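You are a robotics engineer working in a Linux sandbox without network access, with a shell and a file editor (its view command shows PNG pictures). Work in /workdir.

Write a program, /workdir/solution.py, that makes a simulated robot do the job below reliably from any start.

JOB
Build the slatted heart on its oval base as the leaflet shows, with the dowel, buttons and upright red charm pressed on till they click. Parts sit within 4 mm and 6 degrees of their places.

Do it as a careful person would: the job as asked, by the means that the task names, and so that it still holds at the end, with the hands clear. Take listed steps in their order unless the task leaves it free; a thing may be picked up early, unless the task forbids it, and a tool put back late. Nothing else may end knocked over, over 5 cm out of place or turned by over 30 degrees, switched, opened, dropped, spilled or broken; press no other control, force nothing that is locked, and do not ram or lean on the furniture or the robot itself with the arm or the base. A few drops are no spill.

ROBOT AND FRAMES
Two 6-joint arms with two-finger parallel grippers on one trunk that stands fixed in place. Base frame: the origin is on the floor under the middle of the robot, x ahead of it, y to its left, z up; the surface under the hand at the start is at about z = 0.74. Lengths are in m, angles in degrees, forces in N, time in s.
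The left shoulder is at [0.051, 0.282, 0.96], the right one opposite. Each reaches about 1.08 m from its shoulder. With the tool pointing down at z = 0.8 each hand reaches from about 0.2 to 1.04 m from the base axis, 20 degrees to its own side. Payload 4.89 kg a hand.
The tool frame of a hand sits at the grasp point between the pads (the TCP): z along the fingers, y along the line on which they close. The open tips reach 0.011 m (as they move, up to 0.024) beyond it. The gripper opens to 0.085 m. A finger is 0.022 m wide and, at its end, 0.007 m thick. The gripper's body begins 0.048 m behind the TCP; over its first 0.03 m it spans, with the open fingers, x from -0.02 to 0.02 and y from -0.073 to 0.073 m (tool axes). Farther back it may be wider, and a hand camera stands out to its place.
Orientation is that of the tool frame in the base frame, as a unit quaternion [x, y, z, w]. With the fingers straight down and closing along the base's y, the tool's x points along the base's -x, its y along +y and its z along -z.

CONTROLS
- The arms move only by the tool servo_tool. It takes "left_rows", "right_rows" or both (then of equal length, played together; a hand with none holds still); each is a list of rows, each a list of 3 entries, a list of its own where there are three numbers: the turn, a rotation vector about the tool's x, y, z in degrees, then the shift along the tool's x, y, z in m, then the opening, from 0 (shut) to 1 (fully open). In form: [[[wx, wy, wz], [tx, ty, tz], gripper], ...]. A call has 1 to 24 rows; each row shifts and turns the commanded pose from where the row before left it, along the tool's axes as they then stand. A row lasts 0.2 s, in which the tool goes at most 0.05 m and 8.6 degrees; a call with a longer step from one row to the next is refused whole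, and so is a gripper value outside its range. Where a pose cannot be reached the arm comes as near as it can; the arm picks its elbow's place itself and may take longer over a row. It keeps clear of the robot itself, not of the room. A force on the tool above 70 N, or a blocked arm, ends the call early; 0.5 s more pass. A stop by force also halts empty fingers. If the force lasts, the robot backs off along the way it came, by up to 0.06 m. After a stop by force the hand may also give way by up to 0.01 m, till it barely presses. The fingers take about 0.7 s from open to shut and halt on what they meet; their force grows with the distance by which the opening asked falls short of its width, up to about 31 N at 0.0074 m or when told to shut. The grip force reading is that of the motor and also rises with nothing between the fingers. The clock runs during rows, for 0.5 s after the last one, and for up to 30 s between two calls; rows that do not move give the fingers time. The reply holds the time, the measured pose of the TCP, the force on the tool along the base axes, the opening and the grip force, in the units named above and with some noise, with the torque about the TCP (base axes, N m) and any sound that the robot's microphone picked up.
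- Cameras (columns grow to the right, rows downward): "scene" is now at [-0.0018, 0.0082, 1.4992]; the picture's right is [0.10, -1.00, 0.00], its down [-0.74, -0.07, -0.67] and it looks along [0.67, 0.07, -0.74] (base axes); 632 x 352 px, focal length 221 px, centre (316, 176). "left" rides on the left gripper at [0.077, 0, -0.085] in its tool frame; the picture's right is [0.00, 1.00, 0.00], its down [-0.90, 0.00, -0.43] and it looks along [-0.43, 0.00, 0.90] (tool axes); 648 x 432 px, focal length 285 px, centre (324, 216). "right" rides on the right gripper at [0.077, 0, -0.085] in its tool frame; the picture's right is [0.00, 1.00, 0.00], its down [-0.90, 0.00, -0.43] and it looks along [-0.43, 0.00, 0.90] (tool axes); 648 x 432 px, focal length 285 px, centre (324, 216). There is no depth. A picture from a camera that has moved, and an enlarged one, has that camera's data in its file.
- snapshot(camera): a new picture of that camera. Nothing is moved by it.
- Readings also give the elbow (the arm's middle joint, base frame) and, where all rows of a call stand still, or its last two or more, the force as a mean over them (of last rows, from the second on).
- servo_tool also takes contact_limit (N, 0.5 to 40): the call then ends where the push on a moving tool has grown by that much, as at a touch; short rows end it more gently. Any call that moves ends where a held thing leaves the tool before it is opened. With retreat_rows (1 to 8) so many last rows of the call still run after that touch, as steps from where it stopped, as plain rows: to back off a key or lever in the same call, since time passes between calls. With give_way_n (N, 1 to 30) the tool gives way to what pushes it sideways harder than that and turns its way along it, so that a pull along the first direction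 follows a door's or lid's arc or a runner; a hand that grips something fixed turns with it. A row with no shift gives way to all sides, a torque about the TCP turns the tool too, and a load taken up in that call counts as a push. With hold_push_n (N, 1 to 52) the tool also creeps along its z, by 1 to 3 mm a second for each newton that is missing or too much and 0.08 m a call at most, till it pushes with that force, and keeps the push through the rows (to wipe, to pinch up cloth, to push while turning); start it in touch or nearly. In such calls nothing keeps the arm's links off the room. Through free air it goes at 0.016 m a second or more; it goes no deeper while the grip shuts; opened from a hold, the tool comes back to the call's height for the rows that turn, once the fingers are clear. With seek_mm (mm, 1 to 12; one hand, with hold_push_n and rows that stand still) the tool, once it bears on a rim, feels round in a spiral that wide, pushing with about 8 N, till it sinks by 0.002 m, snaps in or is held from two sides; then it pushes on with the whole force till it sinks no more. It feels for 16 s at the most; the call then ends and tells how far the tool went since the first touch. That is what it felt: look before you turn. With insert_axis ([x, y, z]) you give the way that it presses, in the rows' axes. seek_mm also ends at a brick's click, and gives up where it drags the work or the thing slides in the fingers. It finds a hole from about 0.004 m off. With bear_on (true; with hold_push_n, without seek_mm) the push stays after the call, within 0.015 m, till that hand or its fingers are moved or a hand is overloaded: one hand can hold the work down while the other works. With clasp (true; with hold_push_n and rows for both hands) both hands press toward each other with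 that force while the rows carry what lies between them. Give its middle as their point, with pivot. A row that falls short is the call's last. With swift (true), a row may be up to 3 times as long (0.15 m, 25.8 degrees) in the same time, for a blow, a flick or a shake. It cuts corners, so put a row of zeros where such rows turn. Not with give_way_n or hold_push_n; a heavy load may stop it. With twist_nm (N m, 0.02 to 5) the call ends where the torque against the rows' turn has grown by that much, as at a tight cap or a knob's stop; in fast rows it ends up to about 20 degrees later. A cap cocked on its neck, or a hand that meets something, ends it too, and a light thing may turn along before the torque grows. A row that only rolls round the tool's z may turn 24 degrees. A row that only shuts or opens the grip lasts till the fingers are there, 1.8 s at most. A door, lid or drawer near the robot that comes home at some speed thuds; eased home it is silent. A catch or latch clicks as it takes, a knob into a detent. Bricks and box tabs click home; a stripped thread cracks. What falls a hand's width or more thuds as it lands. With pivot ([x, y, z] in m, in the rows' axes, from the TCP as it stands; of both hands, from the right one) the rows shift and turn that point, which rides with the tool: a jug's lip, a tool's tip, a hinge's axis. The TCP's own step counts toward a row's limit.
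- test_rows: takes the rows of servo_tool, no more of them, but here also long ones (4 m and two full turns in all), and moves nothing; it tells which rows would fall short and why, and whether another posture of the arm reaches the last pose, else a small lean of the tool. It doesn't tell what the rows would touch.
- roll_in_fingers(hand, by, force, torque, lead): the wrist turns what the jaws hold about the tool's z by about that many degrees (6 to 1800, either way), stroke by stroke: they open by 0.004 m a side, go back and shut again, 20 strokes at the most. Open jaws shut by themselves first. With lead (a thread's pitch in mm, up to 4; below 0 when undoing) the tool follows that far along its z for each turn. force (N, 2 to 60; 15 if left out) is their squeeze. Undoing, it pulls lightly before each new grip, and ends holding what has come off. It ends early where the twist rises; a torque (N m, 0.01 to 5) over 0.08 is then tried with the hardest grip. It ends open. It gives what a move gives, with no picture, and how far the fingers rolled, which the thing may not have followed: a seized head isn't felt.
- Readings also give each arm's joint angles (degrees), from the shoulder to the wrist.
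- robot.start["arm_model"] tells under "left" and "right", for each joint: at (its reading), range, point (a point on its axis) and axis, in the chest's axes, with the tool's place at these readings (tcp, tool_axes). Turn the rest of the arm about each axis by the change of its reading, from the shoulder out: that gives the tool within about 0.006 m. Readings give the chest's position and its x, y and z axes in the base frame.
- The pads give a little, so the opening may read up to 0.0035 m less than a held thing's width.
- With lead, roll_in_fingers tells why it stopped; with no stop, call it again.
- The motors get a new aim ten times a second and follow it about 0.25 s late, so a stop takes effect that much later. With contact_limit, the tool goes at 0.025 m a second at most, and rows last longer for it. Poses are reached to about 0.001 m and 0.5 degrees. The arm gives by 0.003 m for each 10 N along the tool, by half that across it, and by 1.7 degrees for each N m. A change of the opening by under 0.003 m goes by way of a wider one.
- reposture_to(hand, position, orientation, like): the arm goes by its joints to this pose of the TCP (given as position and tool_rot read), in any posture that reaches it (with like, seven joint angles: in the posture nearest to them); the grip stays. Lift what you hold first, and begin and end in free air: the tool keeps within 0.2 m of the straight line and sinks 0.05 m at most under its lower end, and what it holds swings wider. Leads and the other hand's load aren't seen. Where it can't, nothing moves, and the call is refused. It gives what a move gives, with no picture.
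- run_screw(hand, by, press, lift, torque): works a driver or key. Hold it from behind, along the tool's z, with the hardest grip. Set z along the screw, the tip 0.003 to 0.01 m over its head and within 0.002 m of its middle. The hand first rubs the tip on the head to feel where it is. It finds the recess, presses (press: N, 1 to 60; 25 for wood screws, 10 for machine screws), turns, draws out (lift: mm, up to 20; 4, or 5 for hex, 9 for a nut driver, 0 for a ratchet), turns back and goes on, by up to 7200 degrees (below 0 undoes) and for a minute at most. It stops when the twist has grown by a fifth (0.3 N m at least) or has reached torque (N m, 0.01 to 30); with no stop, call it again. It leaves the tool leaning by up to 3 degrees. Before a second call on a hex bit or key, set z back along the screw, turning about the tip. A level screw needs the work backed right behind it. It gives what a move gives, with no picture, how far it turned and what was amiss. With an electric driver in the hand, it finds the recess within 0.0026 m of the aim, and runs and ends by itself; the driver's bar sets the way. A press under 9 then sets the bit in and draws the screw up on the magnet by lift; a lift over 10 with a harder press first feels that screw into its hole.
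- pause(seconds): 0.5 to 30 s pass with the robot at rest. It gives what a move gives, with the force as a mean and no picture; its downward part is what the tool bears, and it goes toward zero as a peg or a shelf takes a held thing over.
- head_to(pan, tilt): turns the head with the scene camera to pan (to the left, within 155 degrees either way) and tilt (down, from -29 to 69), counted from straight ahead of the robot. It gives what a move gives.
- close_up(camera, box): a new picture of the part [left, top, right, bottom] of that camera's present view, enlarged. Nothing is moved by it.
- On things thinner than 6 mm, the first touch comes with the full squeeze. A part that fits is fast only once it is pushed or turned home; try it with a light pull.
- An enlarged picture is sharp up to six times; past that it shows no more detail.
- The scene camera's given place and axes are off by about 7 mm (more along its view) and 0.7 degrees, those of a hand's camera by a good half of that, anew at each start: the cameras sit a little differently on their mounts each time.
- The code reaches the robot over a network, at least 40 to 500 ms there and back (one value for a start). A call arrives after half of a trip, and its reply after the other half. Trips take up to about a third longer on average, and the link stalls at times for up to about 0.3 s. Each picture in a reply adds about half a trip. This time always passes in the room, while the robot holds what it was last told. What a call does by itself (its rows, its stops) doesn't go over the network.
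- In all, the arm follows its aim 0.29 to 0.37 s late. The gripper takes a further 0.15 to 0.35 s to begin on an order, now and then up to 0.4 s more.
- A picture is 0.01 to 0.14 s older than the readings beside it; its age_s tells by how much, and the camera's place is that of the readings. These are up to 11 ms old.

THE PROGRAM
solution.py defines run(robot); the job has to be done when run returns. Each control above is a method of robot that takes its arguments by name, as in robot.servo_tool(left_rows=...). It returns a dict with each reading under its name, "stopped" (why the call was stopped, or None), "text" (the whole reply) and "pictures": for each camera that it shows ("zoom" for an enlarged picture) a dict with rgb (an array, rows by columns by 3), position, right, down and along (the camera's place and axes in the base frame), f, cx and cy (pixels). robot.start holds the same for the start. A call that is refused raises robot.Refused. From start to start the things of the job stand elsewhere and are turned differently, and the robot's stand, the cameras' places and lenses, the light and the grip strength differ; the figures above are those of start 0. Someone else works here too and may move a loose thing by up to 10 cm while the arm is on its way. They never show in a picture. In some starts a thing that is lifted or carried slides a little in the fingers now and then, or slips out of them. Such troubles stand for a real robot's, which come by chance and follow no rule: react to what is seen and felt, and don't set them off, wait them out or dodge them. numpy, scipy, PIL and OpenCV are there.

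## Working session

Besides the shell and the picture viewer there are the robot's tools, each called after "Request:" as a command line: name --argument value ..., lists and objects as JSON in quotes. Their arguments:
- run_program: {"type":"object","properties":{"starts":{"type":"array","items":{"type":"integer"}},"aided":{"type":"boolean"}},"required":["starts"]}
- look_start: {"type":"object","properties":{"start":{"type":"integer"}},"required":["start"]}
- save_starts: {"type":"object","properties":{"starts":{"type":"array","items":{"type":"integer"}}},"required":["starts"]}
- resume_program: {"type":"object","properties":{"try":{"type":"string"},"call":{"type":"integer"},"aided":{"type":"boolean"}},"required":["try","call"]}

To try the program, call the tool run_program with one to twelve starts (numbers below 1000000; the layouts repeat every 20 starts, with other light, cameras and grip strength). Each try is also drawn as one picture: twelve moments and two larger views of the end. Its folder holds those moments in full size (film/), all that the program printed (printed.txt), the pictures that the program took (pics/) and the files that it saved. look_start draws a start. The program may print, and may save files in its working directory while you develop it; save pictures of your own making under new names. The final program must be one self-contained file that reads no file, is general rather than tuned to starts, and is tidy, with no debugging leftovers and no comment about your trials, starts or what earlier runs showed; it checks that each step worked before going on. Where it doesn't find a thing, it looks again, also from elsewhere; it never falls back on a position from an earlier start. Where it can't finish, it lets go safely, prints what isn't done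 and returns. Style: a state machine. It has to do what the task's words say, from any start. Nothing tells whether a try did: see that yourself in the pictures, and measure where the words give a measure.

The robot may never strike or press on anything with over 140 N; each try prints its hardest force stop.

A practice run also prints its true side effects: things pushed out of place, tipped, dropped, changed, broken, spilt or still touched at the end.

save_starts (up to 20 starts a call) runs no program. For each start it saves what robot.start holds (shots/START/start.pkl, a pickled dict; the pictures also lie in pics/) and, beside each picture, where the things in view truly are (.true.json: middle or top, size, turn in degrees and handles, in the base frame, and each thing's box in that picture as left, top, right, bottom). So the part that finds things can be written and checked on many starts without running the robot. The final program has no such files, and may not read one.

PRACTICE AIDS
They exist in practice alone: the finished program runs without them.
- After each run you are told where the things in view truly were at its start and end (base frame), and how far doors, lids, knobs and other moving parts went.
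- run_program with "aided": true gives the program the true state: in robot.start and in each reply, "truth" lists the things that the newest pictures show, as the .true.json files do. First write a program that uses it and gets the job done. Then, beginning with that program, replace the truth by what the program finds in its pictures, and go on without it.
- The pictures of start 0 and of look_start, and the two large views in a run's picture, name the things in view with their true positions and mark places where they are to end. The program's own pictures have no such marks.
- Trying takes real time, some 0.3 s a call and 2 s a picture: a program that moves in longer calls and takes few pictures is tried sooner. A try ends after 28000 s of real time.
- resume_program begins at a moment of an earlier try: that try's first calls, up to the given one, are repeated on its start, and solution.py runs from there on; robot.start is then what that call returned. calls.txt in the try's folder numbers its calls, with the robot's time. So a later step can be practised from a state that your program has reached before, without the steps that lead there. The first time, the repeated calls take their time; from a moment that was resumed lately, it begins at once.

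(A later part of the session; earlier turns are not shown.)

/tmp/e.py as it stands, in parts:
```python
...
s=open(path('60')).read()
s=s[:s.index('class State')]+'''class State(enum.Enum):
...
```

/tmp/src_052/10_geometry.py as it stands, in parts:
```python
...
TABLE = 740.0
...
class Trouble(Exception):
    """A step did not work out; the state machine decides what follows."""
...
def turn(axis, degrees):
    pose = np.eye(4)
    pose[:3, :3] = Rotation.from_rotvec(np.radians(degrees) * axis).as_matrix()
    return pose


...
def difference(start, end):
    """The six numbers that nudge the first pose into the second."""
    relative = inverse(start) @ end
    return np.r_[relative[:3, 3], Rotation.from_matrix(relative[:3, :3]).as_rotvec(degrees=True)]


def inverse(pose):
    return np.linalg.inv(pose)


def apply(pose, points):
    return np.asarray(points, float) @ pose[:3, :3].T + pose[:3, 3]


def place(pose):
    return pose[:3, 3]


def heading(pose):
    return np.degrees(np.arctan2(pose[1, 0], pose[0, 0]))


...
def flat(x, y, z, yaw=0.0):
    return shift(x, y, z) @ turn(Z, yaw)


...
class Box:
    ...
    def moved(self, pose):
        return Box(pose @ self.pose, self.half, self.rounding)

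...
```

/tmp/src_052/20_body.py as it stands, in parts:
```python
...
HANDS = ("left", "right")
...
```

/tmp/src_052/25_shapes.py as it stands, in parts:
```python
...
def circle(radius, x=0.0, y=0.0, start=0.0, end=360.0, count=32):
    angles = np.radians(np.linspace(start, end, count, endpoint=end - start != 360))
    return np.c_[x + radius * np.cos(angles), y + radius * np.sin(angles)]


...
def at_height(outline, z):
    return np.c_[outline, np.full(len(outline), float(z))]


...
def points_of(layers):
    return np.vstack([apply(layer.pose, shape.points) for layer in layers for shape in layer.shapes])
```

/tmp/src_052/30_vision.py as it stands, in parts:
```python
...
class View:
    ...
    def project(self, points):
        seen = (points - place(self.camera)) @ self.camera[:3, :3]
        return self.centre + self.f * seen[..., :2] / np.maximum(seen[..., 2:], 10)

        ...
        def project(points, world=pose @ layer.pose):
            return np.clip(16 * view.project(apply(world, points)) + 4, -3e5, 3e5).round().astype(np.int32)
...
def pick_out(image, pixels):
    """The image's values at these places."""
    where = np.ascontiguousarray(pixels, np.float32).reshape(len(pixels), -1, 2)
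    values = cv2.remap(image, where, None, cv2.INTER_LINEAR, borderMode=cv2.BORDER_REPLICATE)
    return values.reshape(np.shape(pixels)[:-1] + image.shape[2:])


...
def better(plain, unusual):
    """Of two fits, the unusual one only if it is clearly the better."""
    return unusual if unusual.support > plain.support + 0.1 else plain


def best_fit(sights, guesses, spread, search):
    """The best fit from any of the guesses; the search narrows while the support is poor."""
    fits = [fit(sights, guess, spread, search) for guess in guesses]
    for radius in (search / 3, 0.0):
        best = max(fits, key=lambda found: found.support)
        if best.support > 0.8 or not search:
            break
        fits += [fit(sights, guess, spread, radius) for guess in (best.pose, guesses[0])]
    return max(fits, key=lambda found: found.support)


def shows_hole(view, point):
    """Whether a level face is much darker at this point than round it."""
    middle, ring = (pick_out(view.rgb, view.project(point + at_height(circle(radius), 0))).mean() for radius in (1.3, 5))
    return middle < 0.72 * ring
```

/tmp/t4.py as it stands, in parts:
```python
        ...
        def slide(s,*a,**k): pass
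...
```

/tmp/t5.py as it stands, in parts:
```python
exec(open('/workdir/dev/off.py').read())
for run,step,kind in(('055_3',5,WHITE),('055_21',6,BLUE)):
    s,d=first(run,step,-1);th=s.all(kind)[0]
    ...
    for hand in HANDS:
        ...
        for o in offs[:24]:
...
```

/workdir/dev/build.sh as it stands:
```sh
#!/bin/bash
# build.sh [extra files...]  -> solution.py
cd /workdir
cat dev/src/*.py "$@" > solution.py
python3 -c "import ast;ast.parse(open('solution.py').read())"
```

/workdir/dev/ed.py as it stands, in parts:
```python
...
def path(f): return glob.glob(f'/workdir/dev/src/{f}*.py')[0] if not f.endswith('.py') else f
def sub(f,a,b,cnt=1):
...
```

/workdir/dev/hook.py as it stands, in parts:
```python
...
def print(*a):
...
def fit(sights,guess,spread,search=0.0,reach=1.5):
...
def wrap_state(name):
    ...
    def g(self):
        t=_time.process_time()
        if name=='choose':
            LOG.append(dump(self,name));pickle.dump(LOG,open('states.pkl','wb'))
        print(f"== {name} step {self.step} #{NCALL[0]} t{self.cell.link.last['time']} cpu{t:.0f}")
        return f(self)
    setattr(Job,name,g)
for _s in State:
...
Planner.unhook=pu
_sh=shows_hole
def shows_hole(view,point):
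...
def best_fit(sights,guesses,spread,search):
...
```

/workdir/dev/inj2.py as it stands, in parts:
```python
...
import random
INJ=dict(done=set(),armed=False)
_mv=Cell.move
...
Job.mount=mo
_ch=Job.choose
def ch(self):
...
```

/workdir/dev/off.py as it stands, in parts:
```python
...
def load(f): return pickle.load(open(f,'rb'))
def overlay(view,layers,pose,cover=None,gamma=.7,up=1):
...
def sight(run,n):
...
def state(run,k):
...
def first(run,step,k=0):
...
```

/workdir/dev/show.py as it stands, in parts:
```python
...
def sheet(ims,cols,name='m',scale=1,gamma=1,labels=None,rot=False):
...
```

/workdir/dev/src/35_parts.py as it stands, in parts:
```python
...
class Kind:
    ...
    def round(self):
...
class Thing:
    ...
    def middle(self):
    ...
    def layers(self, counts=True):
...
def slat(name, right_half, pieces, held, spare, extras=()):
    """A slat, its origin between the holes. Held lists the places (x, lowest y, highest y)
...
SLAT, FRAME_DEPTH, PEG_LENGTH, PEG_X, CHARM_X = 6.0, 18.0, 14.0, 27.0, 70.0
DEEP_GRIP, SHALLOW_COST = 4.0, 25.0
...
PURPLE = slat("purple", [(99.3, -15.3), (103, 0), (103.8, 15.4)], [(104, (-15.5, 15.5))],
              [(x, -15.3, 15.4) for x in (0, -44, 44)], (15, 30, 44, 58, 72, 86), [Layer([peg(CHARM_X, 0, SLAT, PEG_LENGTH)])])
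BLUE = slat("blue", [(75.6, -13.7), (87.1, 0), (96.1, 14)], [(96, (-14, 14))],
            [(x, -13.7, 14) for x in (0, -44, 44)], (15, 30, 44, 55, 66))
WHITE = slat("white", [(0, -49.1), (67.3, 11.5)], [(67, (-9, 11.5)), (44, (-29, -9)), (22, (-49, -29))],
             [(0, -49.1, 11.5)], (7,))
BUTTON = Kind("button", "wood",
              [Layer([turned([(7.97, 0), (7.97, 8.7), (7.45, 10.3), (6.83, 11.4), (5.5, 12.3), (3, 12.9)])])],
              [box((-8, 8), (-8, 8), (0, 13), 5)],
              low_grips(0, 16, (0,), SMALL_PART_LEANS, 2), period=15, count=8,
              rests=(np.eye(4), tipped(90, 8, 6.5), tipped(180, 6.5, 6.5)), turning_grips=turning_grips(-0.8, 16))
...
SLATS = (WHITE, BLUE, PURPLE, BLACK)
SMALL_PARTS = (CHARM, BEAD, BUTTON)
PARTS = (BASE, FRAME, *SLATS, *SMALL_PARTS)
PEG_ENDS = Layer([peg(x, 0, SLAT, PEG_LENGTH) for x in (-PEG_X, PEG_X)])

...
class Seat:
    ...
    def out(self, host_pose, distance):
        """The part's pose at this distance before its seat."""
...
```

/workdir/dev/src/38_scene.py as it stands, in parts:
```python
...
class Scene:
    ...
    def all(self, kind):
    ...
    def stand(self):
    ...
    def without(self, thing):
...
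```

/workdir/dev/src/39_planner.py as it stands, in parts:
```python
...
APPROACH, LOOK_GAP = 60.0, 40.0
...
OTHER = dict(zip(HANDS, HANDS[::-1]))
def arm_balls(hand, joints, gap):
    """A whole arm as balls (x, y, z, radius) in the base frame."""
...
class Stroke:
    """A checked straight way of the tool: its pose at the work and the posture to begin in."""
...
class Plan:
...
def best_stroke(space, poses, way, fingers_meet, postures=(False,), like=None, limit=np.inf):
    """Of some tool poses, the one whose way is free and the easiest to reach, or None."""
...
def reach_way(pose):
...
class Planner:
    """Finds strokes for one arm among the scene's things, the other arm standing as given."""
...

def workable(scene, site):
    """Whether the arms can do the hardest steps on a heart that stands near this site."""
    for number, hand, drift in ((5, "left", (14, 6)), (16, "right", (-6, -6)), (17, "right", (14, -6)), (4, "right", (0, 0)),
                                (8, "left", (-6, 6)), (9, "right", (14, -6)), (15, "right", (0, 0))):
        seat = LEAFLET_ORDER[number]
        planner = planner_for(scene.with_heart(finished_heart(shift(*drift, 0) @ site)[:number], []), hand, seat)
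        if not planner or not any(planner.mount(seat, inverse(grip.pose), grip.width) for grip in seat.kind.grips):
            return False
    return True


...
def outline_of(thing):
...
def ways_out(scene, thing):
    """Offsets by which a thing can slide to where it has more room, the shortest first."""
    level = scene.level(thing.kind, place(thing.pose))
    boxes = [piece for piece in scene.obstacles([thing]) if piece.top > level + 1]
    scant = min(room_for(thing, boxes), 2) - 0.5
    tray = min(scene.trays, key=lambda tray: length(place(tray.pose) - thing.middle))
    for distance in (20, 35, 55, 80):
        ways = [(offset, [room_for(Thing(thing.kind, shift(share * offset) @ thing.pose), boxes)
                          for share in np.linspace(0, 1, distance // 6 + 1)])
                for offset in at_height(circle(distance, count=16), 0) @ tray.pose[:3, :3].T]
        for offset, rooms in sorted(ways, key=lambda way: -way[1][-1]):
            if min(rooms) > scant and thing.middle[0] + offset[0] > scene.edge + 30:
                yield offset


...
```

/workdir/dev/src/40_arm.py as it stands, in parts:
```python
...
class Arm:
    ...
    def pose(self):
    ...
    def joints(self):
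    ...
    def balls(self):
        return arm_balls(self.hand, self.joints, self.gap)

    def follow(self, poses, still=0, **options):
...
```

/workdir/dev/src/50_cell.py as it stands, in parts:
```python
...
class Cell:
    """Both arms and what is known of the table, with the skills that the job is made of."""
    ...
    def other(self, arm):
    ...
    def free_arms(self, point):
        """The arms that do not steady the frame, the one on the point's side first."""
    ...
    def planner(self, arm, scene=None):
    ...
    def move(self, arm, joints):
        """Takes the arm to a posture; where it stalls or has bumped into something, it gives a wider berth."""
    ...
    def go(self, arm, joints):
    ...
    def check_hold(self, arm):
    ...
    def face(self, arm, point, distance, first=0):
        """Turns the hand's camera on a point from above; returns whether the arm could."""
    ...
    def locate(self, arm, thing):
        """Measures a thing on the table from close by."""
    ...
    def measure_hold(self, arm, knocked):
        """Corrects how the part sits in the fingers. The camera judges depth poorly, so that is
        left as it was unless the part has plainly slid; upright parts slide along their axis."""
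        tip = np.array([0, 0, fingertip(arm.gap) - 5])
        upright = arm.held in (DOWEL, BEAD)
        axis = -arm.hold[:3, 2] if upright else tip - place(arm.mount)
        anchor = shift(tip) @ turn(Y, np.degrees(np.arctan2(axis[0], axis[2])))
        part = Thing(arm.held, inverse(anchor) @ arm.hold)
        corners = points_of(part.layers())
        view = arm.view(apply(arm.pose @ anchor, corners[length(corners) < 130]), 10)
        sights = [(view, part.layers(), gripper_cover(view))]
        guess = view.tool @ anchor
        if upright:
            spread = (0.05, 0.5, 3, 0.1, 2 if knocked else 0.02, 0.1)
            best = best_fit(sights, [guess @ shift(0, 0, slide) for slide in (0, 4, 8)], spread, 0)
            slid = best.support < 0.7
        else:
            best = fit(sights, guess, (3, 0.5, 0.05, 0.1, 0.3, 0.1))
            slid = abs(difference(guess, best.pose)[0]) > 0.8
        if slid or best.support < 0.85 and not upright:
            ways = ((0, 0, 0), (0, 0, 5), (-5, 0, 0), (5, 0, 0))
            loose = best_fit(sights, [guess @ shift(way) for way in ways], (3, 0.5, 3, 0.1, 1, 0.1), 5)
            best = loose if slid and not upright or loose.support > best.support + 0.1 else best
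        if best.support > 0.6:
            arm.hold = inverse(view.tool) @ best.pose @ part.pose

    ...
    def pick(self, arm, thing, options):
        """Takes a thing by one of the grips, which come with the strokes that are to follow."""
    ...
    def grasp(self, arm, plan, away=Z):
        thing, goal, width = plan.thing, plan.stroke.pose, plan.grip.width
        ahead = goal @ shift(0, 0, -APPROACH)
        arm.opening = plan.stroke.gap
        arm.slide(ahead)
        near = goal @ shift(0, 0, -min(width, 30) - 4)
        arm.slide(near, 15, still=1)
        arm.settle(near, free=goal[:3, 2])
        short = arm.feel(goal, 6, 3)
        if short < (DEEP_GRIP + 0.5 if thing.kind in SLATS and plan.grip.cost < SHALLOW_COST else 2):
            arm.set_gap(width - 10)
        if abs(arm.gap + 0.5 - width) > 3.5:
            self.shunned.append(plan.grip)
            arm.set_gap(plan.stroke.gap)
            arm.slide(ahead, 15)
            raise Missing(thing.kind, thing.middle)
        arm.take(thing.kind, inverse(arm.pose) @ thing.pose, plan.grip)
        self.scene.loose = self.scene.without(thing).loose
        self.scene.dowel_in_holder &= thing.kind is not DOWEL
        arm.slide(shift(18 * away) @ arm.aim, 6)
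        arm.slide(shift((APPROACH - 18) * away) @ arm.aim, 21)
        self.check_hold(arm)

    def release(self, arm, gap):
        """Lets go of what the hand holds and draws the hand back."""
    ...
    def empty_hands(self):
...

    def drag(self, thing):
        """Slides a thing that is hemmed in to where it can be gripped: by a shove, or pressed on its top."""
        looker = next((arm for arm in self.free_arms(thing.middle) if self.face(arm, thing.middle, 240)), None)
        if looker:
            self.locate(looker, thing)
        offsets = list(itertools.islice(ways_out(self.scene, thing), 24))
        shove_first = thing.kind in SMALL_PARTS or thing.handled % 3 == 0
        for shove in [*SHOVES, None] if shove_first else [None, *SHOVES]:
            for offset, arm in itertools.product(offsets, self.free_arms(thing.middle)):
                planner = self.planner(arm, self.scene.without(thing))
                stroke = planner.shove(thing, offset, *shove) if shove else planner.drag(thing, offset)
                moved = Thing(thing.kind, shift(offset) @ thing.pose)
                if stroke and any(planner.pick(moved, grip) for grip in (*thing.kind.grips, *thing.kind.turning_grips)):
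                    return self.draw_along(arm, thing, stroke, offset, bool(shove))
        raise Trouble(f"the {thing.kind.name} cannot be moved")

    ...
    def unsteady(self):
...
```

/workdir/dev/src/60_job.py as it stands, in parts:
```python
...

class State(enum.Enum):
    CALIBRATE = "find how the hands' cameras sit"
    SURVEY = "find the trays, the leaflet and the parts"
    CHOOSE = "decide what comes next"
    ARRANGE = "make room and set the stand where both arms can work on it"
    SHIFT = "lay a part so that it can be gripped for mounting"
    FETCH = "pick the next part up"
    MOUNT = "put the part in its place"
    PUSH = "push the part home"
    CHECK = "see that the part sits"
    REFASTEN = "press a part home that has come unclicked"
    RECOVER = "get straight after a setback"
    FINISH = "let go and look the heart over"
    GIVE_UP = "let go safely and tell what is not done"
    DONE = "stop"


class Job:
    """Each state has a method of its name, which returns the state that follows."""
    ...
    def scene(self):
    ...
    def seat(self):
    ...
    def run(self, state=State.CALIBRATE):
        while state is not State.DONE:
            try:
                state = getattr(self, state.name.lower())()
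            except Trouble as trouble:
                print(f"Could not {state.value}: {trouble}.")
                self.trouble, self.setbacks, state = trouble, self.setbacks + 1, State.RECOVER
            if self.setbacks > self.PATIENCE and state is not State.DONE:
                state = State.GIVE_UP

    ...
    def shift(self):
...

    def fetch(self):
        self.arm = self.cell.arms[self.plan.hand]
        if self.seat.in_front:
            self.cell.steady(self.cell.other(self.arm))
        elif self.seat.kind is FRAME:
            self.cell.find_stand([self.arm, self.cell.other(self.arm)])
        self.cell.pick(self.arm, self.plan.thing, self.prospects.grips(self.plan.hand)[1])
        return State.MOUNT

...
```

View /workdir/pics/m.png

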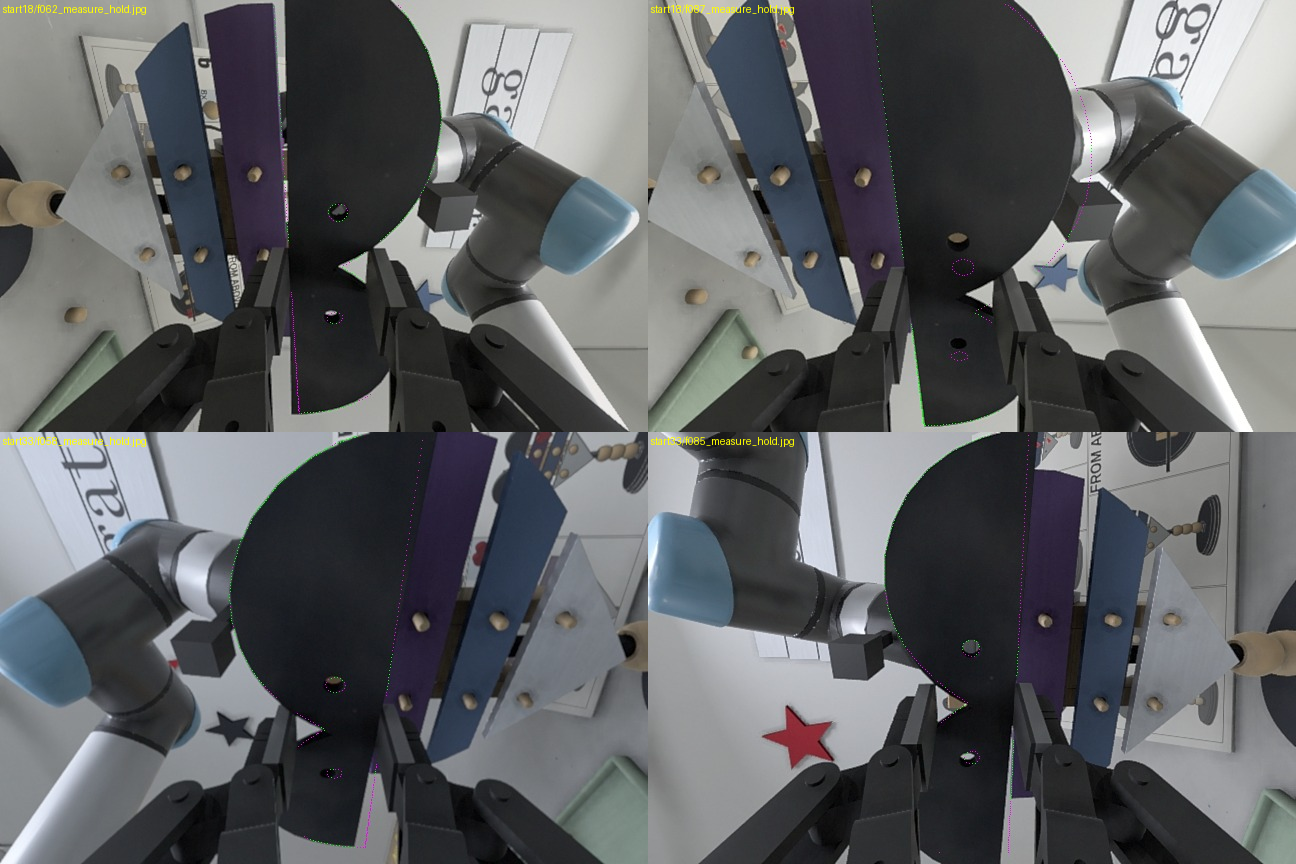

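```bash
cd /workdir; cat > /tmp/t6.py <<'E'
exec(open('/workdir/dev/off.py').read())
import re
ims=[]
for run,n in(('055_18',61),('055_18',65),('055_18',86),('055_33',57),('055_33',69),('055_33',84)):
    v,L,cover,d=sight(run,n);g=d['guess']
    t=time.time()
    ways=((0,0,0),(0,0,5),(-5,0,0),(5,0,0))
    r=best_fit([(v,L,cover)],[g@shift(w) for w in ways],(4,2,3,3,2,3),8)
    part=L[0].pose
    print(run,n,round(r.support,2),difference(g@part,r.pose@part),r.doubt,round(time.time()-t,1))
    ims.append(overlay(v,L,r.pose,cover))
sheet(ims,3,scale=.66)
for f in sorted(glob.glob('shots/*/pics/*scene*.true.json'))[:60]:
    j=json.load(open(f));j=j if isinstance(j,list) else j.get('things',j)
    for t in j:
        if 'slat' in t['name'] and 'tray' not in t['name'] and t['middle'][2]<.752: print(f.split('/')[1],t['name'][:5],end='; ')
E
python3 /tmp/t6.py
```

```text
055_18 61 0.95 [ 0.73 -0.38 -0.07 -0.19  0.11 -2.09] [0.15 0.08 0.18 0.57 0.12 0.42] 0.2
055_18 65 0.93 [ 0.81 -0.7  -1.45 -0.22 -0.86 -2.02] [0.14 0.07 0.16 0.5  0.12 0.39] 0.2
055_18 86 0.96 [-0.96 -0.44  0.43  0.61 -3.52  1.42] [0.13 0.06 0.12 0.4  0.1  0.44] 0.2
055_33 57 0.95 [ 0.51 -0.38 -0.03 -1.05 -0.33 -2.69] [0.13 0.07 0.1  0.51 0.13 0.54] 0.3
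055_33 69 0.94 [ 0.55 -0.36 -0.01 -1.   -0.16 -2.7 ] [0.13 0.07 0.1  0.53 0.13 0.56] 0.2
055_33 84 0.92 [ 0.97 -0.26 -0.35  0.95  0.14 -2.21] [0.18 0.15 0.37 1.5  0.49 0.8 ] 0.2Traceback (most recent call last):
  File "/tmp/t6.py", line 16, in <module>
    if 'slat' in t['name'] and 'tray' not in t['name'] and t['middle'][2]<.752: print(f.split('/')[1],t['name'][:5],end='; ')
                                                           ~^^^^^^^^^^
KeyError: 'middle'
```

View /workdir/pics/m.png

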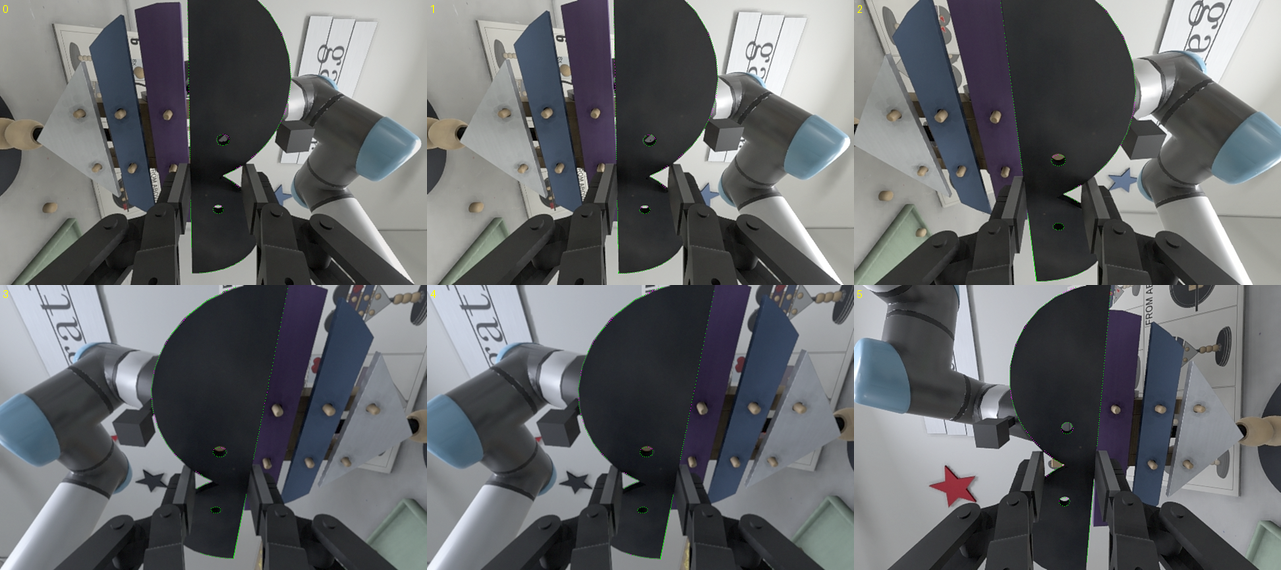

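```bash
cd /workdir; cat > /tmp/t7.py <<'E'
exec(open('/workdir/dev/off.py').read())
import re
rows=[]
for f in sorted(glob.glob('runs/05[235]_*/log.txt')):
    run=f.split('/')[1].replace('_start','_');txt=open(f).read()
    for m in re.finditer(r'== mount step ([5-8]) .*?(?=\n== )',txt,re.S):
        blk=m.group(0);hs=re.findall(r'fit(\d+) #(\d+) measure_hold s([\d.]+)',blk)
        if not hs: continue
        att=len({h[1] for h in hs});n=int(hs[0][0]);last=[h for h in hs if h[1]==hs[0][1]]
        v,L,cover,d=sight(run,n);g=d['guess'];part=L[0].pose
        r=best_fit([(v,L,cover)],[d['pose'],g@shift(0,0,5)],(4,2,3,3,2,3),5)
        holes=[(-27,0,0),(27,0,0)]
        dd=apply(inverse(d['pose']@part)@r.pose@part,holes)-holes
        rows.append((int(m.group(1)),att,run,[h[2] for h in last],r.support,difference(d['pose']@part,r.pose@part),dd[:,1]))
for k in(5,6,7,8):
    ok=np.array([np.r_[r[4],r[5],r[6]] for r in rows if r[0]==k and r[1]==1])
    print(k,len(ok),'mean',ok.mean(0),'sd',ok.std(0),'max rz',np.abs(ok[:,6]).max())
    for r in rows:
        if r[0]==k and r[1]>1: print('   ',r[1],r[2],r[3],round(r[4],2),r[5],r[6])
E
python3 /tmp/t7.py
```

```text
5 23 mean [ 0.9  -0.43  0.06 -0.05 -0.42  0.21 -0.03  0.08  0.05] sd [0.03 0.96 0.34 1.44 0.84 0.5  0.35 0.29 0.44] max rz 1.2731625170986016
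    2 055_28 ['0.78', '0.83'] 0.89 [ 0.76  0.24 -1.32 -1.77 -0.78 -0.2 ] [0.33 0.15]
6 18 mean [ 0.94 -0.39  0.06 -0.84 -0.08  0.63  0.05  0.04  0.08] sd [0.04 1.06 0.2  1.63 0.6  1.9  0.12 0.15 0.25] max rz 0.3650212573084788
    2 055_25 ['0.99'] 0.99 [-0.04 -0.11 -0.42 -1.17 -0.31  0.02] [-0.12 -0.09]
    2 055_28 ['0.83', '0.99'] 0.98 [ 0.35 -0.53 -1.02 -4.4  -0.29  0.02] [-0.55 -0.52]
7 20 mean [ 0.93  0.17 -0.05 -0.37 -0.38  0.2   0.01 -0.05 -0.04] sd [0.03 0.86 0.14 0.74 0.85 0.72 0.09 0.13 0.16] max rz 0.24302953789252518
    2 055_25 ['0.74', '0.80'] 0.83 [-1.55 -0.21 -0.58 -4.36 -0.49 -0.26] [-0.1  -0.33]
8 18 mean [ 0.84  0.02  0.08  0.16 -0.51 -0.07 -0.03  0.09  0.06] sd [0.06 0.5  0.12 0.77 0.44 0.53 0.12 0.14 0.13] max rz 0.2732294999397668
    6 055_18 ['0.41', '0.60'] 0.82 [-0.26 -1.75  1.85 -0.45  0.83 -1.03] [-1.26 -2.23]
    2 055_18 ['0.51', '0.59'] 0.95 [-1.48  0.02 -0.27  0.62 -4.11  1.03] [-0.45  0.5 ]
    2 055_2 ['0.40', '0.53'] 0.94 [-0.4  -0.95 -0.21  0.08 -0.06 -1.41] [-0.28 -1.61]
    6 055_33 ['0.19', '0.57'] 0.95 [ 0.12 -0.33  0.41 -1.04 -0.53 -2.67] [ 0.92 -1.59]
    6 055_33 ['0.27', '0.53'] 0.91 [-0.34 -0.8   0.19  1.26 -0.   -2.17] [ 0.22 -1.82]
```

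```bash
cd /workdir; cp -r dev/src /tmp/src_055; cat > /tmp/e4.py <<'E'
exec(open('/workdir/dev/ed.py').read())
# freer fit in the hand
sub('50','''        if slid or best.support < 0.85 and not upright:
            ways = ((0, 0, 0), (0, 0, 5), (-5, 0, 0), (5, 0, 0))
            loose = best_fit(sights, [guess @ shift(way) for way in ways], (3, 0.5, 3, 0.1, 1, 0.1), 5)
            best = loose if slid and not upright or loose.support > best.support + 0.1 else best
''','''        guesses = [guess @ shift(way) for way in ((0, 0, 0), (0, 0, 5), (-5, 0, 0), (5, 0, 0))]
        if slid or best.support < 0.85 and not upright:
            loose = best_fit(sights, guesses, (3, 0.5, 3, 0.1, 1, 0.1), 5)
            best = loose if slid and not upright else better(best, loose)
        if best.support < 0.7 and arm.held in SLATS:
            best = better(best, best_fit(sights, guesses, (4, 2, 3, 3, 2, 3), 8))
''')
# nearly flat slats lie flat
sub('50','''        return max(fits, key=lambda found: found.support)

    def find_stand''','''        best = max(fits, key=lambda found: found.support)
        for level in (level, self.scene.level(BUTTON, thing.middle)) if kind in SLATS else ():
            if best.pose[2, 2] > np.cos(np.radians(6)) and abs(best.pose[2, 3] - level) < 1.5:
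                best.pose = flat(*place(best.pose)[:2], level, heading(best.pose))
        return best

    def lies_face_down(self, slat):
        """Whether the slat with the charm's peg plainly shows no peg at either end."""
        arm = next((arm for arm in self.free_arms(slat.middle) if self.face(arm, slat.middle, 300)), None)
        if arm is None:
            return False
        self.locate(arm, slat)
        view = arm.view(points_of(slat.layers()), 10)
        return all(is_plain(view, slat.pose, x) for x in (-CHARM_X, CHARM_X))

    def find_stand''')
open(path('30'),'a').write('''def is_plain(view, slat, x):
    """Whether a slat in this pose has its own hue all round this point of its middle line."""
    def hues(points):
        return np.log(pick_out(view.rgb, view.project(apply(slat, points))) + 3) @ (1, 1, -2)

    own = np.median(hues(np.linspace((-55, 0, 6), (55, 0, 6), 40)))
    disc = np.vstack([at_height(circle(radius, x, count=16), 10) for radius in (1.5, 3.5, 5.5)])
    return (np.abs(hues(disc) - own) > 0.5).mean() < 0.05


''')
sub('50','''                moved = Thing(thing.kind, shift(offset) @ thing.pose)
                if stroke and any(planner.pick(moved, grip) for grip in (*thing.kind.grips, *thing.kind.turning_grips)):
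''','''                moved = Thing(kind, shift(offset) @ thing.pose)
                if kind in SLATS and thing.pose[2, 2] < 0.999:
                    moved.pose = flat(*moved.middle[:2], self.scene.level(kind, moved.middle), heading(moved.pose))
                if stroke and any(planner.pick(moved, grip) for grip in (*kind.grips, *kind.turning_grips, *kind.spare_grips)):
''')
sub('50','''        offsets = list(itertools.islice(ways_out(self.scene, thing), 24))
        shove_first = thing.kind in SMALL_PARTS''','''        kind, offsets = thing.kind, list(itertools.islice(ways_out(self.scene, thing), 32))
        shove_first = kind in SMALL_PARTS''')
sub('50','''raise Trouble(f"the {thing.kind.name} cannot be moved")''','''raise Trouble(f"the {kind.name} cannot be moved")''')
sub('39','''    for distance in (20, 35, 55, 80):
''','''    for distance in (20, 12, 35, 55, 80) if thing.kind in SLATS else (20, 35, 55, 80):
''')
# hand to hand
sub('39','''def workable(scene, site):''','''def meeting(scene, giver, slat, width):
    """Where one hand can hold a slat out, its pose given in that tool's frame, so that the other
    hand takes it from its far face. Returns the giver's stroke and the taker's plan, or None."""
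    kind, space = slat.kind, Planner(scene, giver).space(width + 16)
    grips = sorted((grip for grip in kind.grips if grip.cost < SHALLOW_COST and abs(grip.pose[2, 2]) > 0.99),
                   key=lambda grip: -abs(grip.pose[0, 3] + inverse(slat.pose)[0, 3]))[:2]
    facing = turn(X, -90 if giver == "left" else 90)
    for up, aside, back in itertools.product((390, 460), (120, 0), (0, 80)):
        for spin in (0, 180, 45, 225, 90, 270, 135, 315):
            pose = shift(place(scene.stand.pose) + (-back, aside, up)) @ facing @ turn(Z, spin)
            offer = best_stroke(space, [pose @ inverse(slat.pose)], lambda tool: reach_way(tool)[::-1], [])
            for grip in grips if offer else ():
                taker = Planner(scene, OTHER[giver], arm_balls(giver, offer.joints, width))
                thing = Thing(kind, pose @ OTHER_FACE)
                stroke = best_stroke(taker.space(grip.width + 16), [thing.pose @ grip.pose], reach_way, [])
                if stroke:
                    return offer, Plan(thing, taker.hand, grip, stroke, stroke.cost)
    return None


def workable(scene, site):''')
sub('35','''PEG_ENDS = ''','''OTHER_FACE = shift(0, 0, SLAT) @ turn(Y, 180)
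PEG_ENDS = ''')
sub('40','''        return arm_balls(self.hand, self.joints, self.gap)
''','''        load = [outline_of(Thing(self.held, self.pose @ self.hold))] if self.held else []
        return np.vstack([arm_balls(self.hand, self.joints, self.gap), *load])
''')
sub('50','''    def drag(self, thing):''','''    def turn_over(self, giver, thing):
        """Passes a slat to the other hand, which takes it from its far face and lays it down."""
        kind, taker = thing.kind, self.other(giver)
        self.unsteady()
        self.pick(giver, thing, [(grip, Stroke(None, None, 0, 0)) for grip in (*kind.grips, *kind.spare_grips)])
        plans = meeting(self.scene, giver.hand, Thing(kind, giver.hold), giver.width)
        if not plans:
            raise Trouble("the hands cannot meet")
        offer, plan = plans
        self.go(giver, offer.joints)
        self.measure_hold(giver, False)
        taker.opening = plan.stroke.gap
        self.move(taker, plan.stroke.joints)
        plan.thing.pose = giver.pose @ giver.hold @ OTHER_FACE
        plan.stroke.pose = plan.thing.pose @ plan.grip.pose
        try:
            self.grasp(taker, plan, away=None)
        except Missing as missing:
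            raise Trouble(f"the {kind.name} was not taken over") from missing
        self.release(giver, offer.gap)
        self.empty_hands()

    def drag(self, thing):''')
sub('50','''        arm.slide(shift(18 * away) @ arm.aim, 6)
        arm.slide(shift((APPROACH - 18) * away) @ arm.aim, 21)
        self.check_hold(arm)
''','''        if away is not None:
            arm.slide(shift(18 * away) @ arm.aim, 6)
            arm.slide(shift((APPROACH - 18) * away) @ arm.aim, 21)
            self.check_hold(arm)
''')
sub('60','''    FETCH = "pick''','''    TURN_OVER = "turn a slat face up"
    FETCH = "pick''')
sub('60','''    def fetch(self):
        self.arm = self.cell.arms[self.plan.hand]
''','''    def turn_over(self):
        self.setbacks += 1
        self.cell.turn_over(self.arm, self.plan.thing)
        return State.CHOOSE

    def fetch(self):
        self.arm = self.cell.arms[self.plan.hand]
        if self.seat.kind is PURPLE and self.cell.lies_face_down(self.plan.thing):
            return State.TURN_OVER
''')
E
python3 /tmp/e4.py; tail -22 dev/src/30_vision.py; cat > /tmp/t8.py <<'E'
exec(open('/workdir/dev/off.py').read())
import re
# peg test on stored pictures
for f in sorted(glob.glob('runs/05[35]_*/log.txt')):
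    run=f.split('/')[1].replace('_start','_');step=0
    for l in open(f):
        if l.startswith('== '): step=int(l.split()[3])
        m=re.match(r'  fit(\d+) #\d+ locate s([\d.]+)',l)
        if m and step==7 and float(m.group(2))>.7:
            try: v,L,cover,d=sight(run,int(m.group(1)))
            except FileNotFoundError: continue
            if len(L)!=3: continue
            P=d['pose']@L[0].pose;out=[]
            for x in(-70,70):
                px=v.project(apply(P,(x,0,10)))
                h=lambda pts:np.log(pick_out(v.rgb,v.project(apply(P,pts)))+3)@(1,1,-2)
                own=np.median(h(np.linspace((-55,0,6),(55,0,6),40)));disc=np.vstack([at_height(circle(r,x,count=16),10) for r in(1.5,3.5,5.5)])
                e=np.abs(h(disc)-own)
                out.append(f'{(e>.5).mean():.2f}/{e.max():.2f}' if (px>8).all() and (px<v.size-8).all() else '-')
            print(run,*out,end=' | ')
print()
# meetings
for run in sorted(glob.glob('runs/055_*')):
    run=run.split('/')[1].replace('_start','_');s,d=first(run,5);t=time.time();res=''
    for hand in HANDS:
        for g in [g for g in PURPLE.grips if g.cost in(0,44/12,25) or abs(g.cost-(2+44/12+2.4))<.01][::2]+PURPLE.spare_grips[::23]:
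            r=meeting(s,hand,Thing(PURPLE,inverse(g.pose)),g.width);res+='x' if not r else str(int(r[1].cost//5))
        res+=' '
    print(run,place(s.stand.pose).round(),res,round(time.time()-t,1),r and (place(r[0].pose).round(),r[0].joints.round(),r[1].stroke.joints.round()))
E
python3 /tmp/t8.py; python3 /tmp/t5.py | grep -v "pick 0 0" | head
```

```text
        if best.support > 0.8 or not search:
            break
        fits += [fit(sights, guess, spread, radius) for guess in (best.pose, guesses[0])]
    return max(fits, key=lambda found: found.support)


def shows_hole(view, point):
    """Whether a level face is much darker at this point than round it."""
    middle, ring = (pick_out(view.rgb, view.project(point + at_height(circle(radius), 0))).mean() for radius in (1.3, 5))
    return middle < 0.72 * ring


def is_plain(view, slat, x):
    """Whether a slat in this pose has its own hue all round this point of its middle line."""
    def hues(points):
        return np.log(pick_out(view.rgb, view.project(apply(slat, points))) + 3) @ (1, 1, -2)

    own = np.median(hues(np.linspace((-55, 0, 6), (55, 0, 6), 40)))
    disc = np.vstack([at_height(circle(radius, x, count=16), 10) for radius in (1.5, 3.5, 5.5)])
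    return (np.abs(hues(disc) - own) > 0.5).mean() < 0.05


053_60 0.00/0.06 - | 053_61 0.00/0.05 0.73/1.66 | 053_65 0.00/0.06 0.71/1.69 | 053_66 0.00/0.04 - | 053_68 0.00/0.05 0.60/1.51 | 053_69 0.00/0.05 - | 053_71 0.00/0.07 - | 053_72 - 0.58/1.64 | 053_72 0.00/0.07 - | 053_73 - 0.60/1.54 | 053_73 0.00/0.04 - | 053_74 0.00/0.08 - | 053_76 0.00/0.07 - | 053_79 0.00/0.05 0.73/1.58 | 055_10 0.00/0.04 - | 055_10 0.00/0.05 0.46/1.40 | 055_15 - 0.62/1.56 | 055_15 0.00/0.05 - | 055_15 - 0.65/1.56 | 055_18 - 0.60/1.61 | 055_18 0.00/0.07 - | 055_18 0.00/0.05 0.48/1.43 | 055_2 0.00/0.06 - | 055_2 0.00/0.04 0.00/0.04 | 055_25 0.00/0.08 0.71/1.63 | 055_25 0.00/0.08 - | 055_28 0.00/0.05 0.60/1.42 | 055_33 0.00/0.07 - | 055_7 0.00/0.10 - | 
055_10 [552. 163. 740.] 111111111111111 000000000000000  0.2 (array([ 638.,  258., 1130.]), array([ 26.,  57.,  58., 205.,  26., -90.]), array([-38.,  13.,  98.,  21.,  38., -90.]))
055_15 [553. 113. 740.] 111111111111111 000000000000000  0.2 (array([ 639.,  208., 1130.]), array([ 23.,  53.,  66., 208.,  23., -90.]), array([-33.,  11., 101.,  22.,  33., -90.]))
055_17 [ 558. -133.  740.] xxxxxxxxxxxxxxx xxxxxxxxxxxxxxx  2.0 None
055_18 [558.   5. 740.] xxxxxxxxxxxxxxx xxxxxxxxxxxxxxx  1.4 None
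055_2 [536.  57. 740.] 111111111111111 000000000000000  0.3 (array([ 370.,  152., 1130.]), array([ 30.,  27., 115., 232.,  30.,  90.]), array([-27.,   9., 104.,  23.,  27.,  90.]))
055_21 [553.  43. 740.] 111111111111111 xx000000x00x000  0.5 (array([ 412.,  139., 1069.]), array([ 26.,  36., 113., 239.,  26.,  45.]), array([-25.,   7., 101.,  18.,  25.,  45.]))
055_25 [ 548. -141.  740.] xxx0xxx0xx0x0xx xxxxxxxxxxxxxxx  1.5 None
055_28 [548.  96. 740.] 111111111111111 000000000000000  0.1 (array([ 462.,  191., 1130.]), array([ 28.,  36.,  99., 224.,  28.,  90.]), array([-26.,  21.,  87.,  19.,  26.,  90.]))
055_3 [645.  28. 740.] xxxxxxxxxxxxxxx xxxxxxxxxxxxxxx  1.4 None
055_33 [552.  52. 740.] 111111111111111 0x0000000000000  0.6 (array([ 386.,  148., 1130.]), array([ 28.,  28., 114., 232.,  28.,  90.]), array([-25.,  11., 102.,  22.,  25.,  90.]))
055_4 [651.  34. 740.] xxxxxxxxxxxxxxx xxxxxxxxxxxxxxx  1.6 None
055_7 [595.  90. 740.] 111111111111111 000000000000000  0.2 (array([ 509.,  186., 1130.]), array([ 26.,  39.,  92., 221.,  26.,  90.]), array([-24.,  27.,  78.,  16.,  24.,  90.]))
055_3 [737.28  46.72 744.95] [-21.71  -0.11  -0.02] -102.45348469074996 [646.59  29.02 740.01] None
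37 [[18.0, -8.0], [20.0, 0.0], [18.0, 8.0], [14.0, -14.0], [14.0, 14.0], [8.0, 18.0], [8.0, -18.0], [0.0, -20.0], [-0.0, 20.0], [12.0, 0.0], [11.0, -5.0], [11.0, 5.0], [9.0, -8.0], [8.0, 9.0], [5.0, -11.0], [5.0, 11.0], [0.0, -12.0], [-0.0, 12.0], [35.0, 0.0], [32.0, 13.0], [32.0, -13.0], [25.0, 25.0], [13.0, 32.0], [0.0, -35.0]]
055_21 [418.11 177.26 745.06] [ 4.85 -0.37  0.02] -0.7714070003647707 [552.27  42.45 740.  ] None
38 [[20.0, -0.0], [19.0, 7.0], [14.0, 14.0], [8.0, 18.0], [0.0, 20.0], [-7.0, 19.0], [-20.0, 0.0], [-14.0, 14.0], [-18.0, 8.0], [12.0, -0.0], [11.0, 4.0], [9.0, 8.0], [5.0, 11.0], [0.0, 12.0], [-4.0, 11.0], [-8.0, 9.0], [-11.0, 5.0], [-12.0, 0.0], [35.0, -1.0], [33.0, 13.0], [25.0, 24.0], [14.0, 32.0], [1.0, 35.0], [-13.0, 33.0]]
```

```bash
cd /workdir; cat > /tmp/e5.py <<'E'
exec(open('/workdir/dev/ed.py').read())
sub('39','''    for up, aside, back in itertools.product((390, 460), (120, 0), (0, 80)):
''','''    x = np.clip(scene.edge + 150, 500, 680)
    for z, y, back in itertools.product((TABLE + 390, TABLE + 460), (220, 290), (0, 70)):
''')
sub('39','''shift(place(scene.stand.pose) + (-back, aside, up)) @ facing''','''shift(x - back, y, z) @ facing''')
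E
python3 /tmp/e5.py; sed -i '/^# peg test/,/^print()/d' /tmp/t8.py; cat >> /tmp/t8.py <<'E'
for run,step,kind in(('055_3',5,WHITE),('055_21',6,BLUE)):
    s,d=first(run,step,-1);th=s.all(kind)[0]
    if kind is BLUE: th.pose=flat(*place(th.pose)[:2],745,heading(th.pose))
    class A:
        def __init__(s,h): s.hand=h
    c=object.__new__(Cell);c.scene=s;c.steadier=None;c.arms={h:A(h) for h in HANDS};c.face=lambda *a:False
    c.draw_along=lambda arm,thing,stroke,offset,b:print(arm.hand,offset,b)
    print([(h,sum(bool(Planner(s.without(th),h).pick(th,g)) for g in(*kind.grips,*kind.spare_grips))) for h in HANDS])
    for th.handled in(1,3):
        t=time.time()
        try: c.drag(th)
        except Trouble as e: print(e)
        print(time.time()-t)
E
python3 /tmp/t8.py
```

```text
055_10 [552. 163. 740.] 111111111111111 000000000000000  0.2 (array([ 586.,  196., 1130.]), array([ 23.,  47.,  78., 215.,  23., -90.]), array([-35.,   4., 109.,  23.,  35., -90.]))
055_15 [553. 113. 740.] 111111111111111 000000000000000  0.2 (array([ 586.,  196., 1130.]), array([ 23.,  47.,  78., 215.,  23., -90.]), array([-35.,   4., 109.,  23.,  35., -90.]))
055_17 [ 558. -133.  740.] 111111111111111 000000000000000  1.1 (array([ 439.,  196., 1191.]), array([ 30.,  29.,  99., 218.,  30., 135.]), array([-30.,  15., 100.,  26.,  30., 135.]))
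055_18 [558.   5. 740.] 111111111111111 000000000000000  0.3 (array([ 414.,  196., 1130.]), array([ 31.,  33., 104., 227.,  31.,  90.]), array([-29.,  15.,  95.,  21.,  29.,  90.]))
055_2 [536.  57. 740.] 111111111111111 000000000000000  0.1 (array([ 586.,  196., 1130.]), array([ 23.,  47.,  78., 215.,  23., -90.]), array([-35.,   4., 109.,  23.,  35., -90.]))
055_21 [553.  43. 740.] 111111111111111 000000000000000  0.2 (array([ 586.,  196., 1130.]), array([ 23.,  47.,  78., 215.,  23., -90.]), array([-35.,   4., 109.,  23.,  35., -90.]))
055_25 [ 548. -141.  740.] 111111111111111 000000000000000  1.1 (array([ 439.,  196., 1191.]), array([ 30.,  29.,  99., 218.,  30., 135.]), array([-30.,  15., 100.,  26.,  30., 135.]))
055_28 [548.  96. 740.] 111111111111111 000000000000000  0.1 (array([ 586.,  196., 1130.]), array([ 23.,  47.,  78., 215.,  23., -90.]), array([-35.,   4., 109.,  23.,  35., -90.]))
055_3 [645.  28. 740.] 111111111111111 000000000000000  1.3 (array([ 524.,  196., 1130.]), array([ 26.,  41.,  89., 220.,  26.,  90.]), array([-24.,  30.,  75.,  15.,  24.,  90.]))
055_33 [552.  52. 740.] 333331133131311 000000000000000  0.2 (array([ 586.,  196., 1130.]), array([ 23.,  47.,  78., 215.,  23., -90.]), array([-35.,   4., 109.,  23.,  35., -90.]))
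055_4 [651.  34. 740.] 111311131131311 000000000000000  0.9 (array([ 524.,  196., 1130.]), array([ 26.,  41.,  89., 220.,  26.,  90.]), array([-24.,  30.,  75.,  15.,  24.,  90.]))
055_7 [595.  90. 740.] 111111111111111 000000000000000  0.2 (array([ 541.,  196., 1130.]), array([ 25.,  42.,  86., 218.,  25.,  90.]), array([-23.,  32.,  71.,  13.,  23.,  90.]))
[('left', 0), ('right', 0)]
left [35.    0.06  0.  ] False
7.2740442752838135
left [32.31 13.45  0.  ] True
2.7374236583709717
[('left', 0), ('right', 0)]
left [-13.9   14.38   0.  ] False
2.768129348754883
left [14.38 13.9   0.  ] True
0.34343838691711426
```

```bash
cd /workdir; cat > /tmp/e6.py <<'E'
exec(open('/workdir/dev/ed.py').read())
sub('60','''            except Trouble as trouble:
                print(f"Could not {state.value}: {trouble}.")''','''            except SETBACKS as trouble:
                print(f"Could not {state.value}: {trouble}.")''')
sub('60','''            except Trouble as trouble:
                print(f"Could not get clear''','''            except SETBACKS as trouble:
                print(f"Could not get clear''')
sub('60','''class State(enum.Enum):''','''SETBACKS = (Trouble, LookupError, ValueError, cv2.error)


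class State(enum.Enum):''')
sub('/workdir/dev/hook.py','''        return f(self)
    setattr''','''        try: return f(self)
        except Trouble: raise
        except Exception:
            import traceback;print(traceback.format_exc());print('!!! Error');raise
    setattr''')
sub('/workdir/dev/hook.py','''_sh=shows_hole''','''_fd=Cell.lies_face_down
def fd(self,*a):
    r=_fd(self,*a);print('face down',r);return r
Cell.lies_face_down=fd
_sh=shows_hole''')
E
python3 /tmp/e6.py
python3 - <<'E'
s=open('/workdir/dev/inj2.py').read()
s=s.replace("INJ=dict(done=set(),armed=False)","INJ=dict(done=set(random.sample(SLATS,3)),armed=False,flip=random.random()<.67)")
s=s[:s.index('_ch=Job.choose')]+'''_lf=Cell.lies_face_down
def lf(self,t):
    r=_lf(self,t)
    if INJ['flip']: INJ['flip']=False;print('INJECT flip');return True
    return r
Cell.lies_face_down=lf
'''
open('/workdir/dev/inj3.py','w').write(s)
E
dev/build.sh dev/hook.py dev/inj3.py; python3 -c "import solution"; rm -f log.txt
```

```text
(no output)
```

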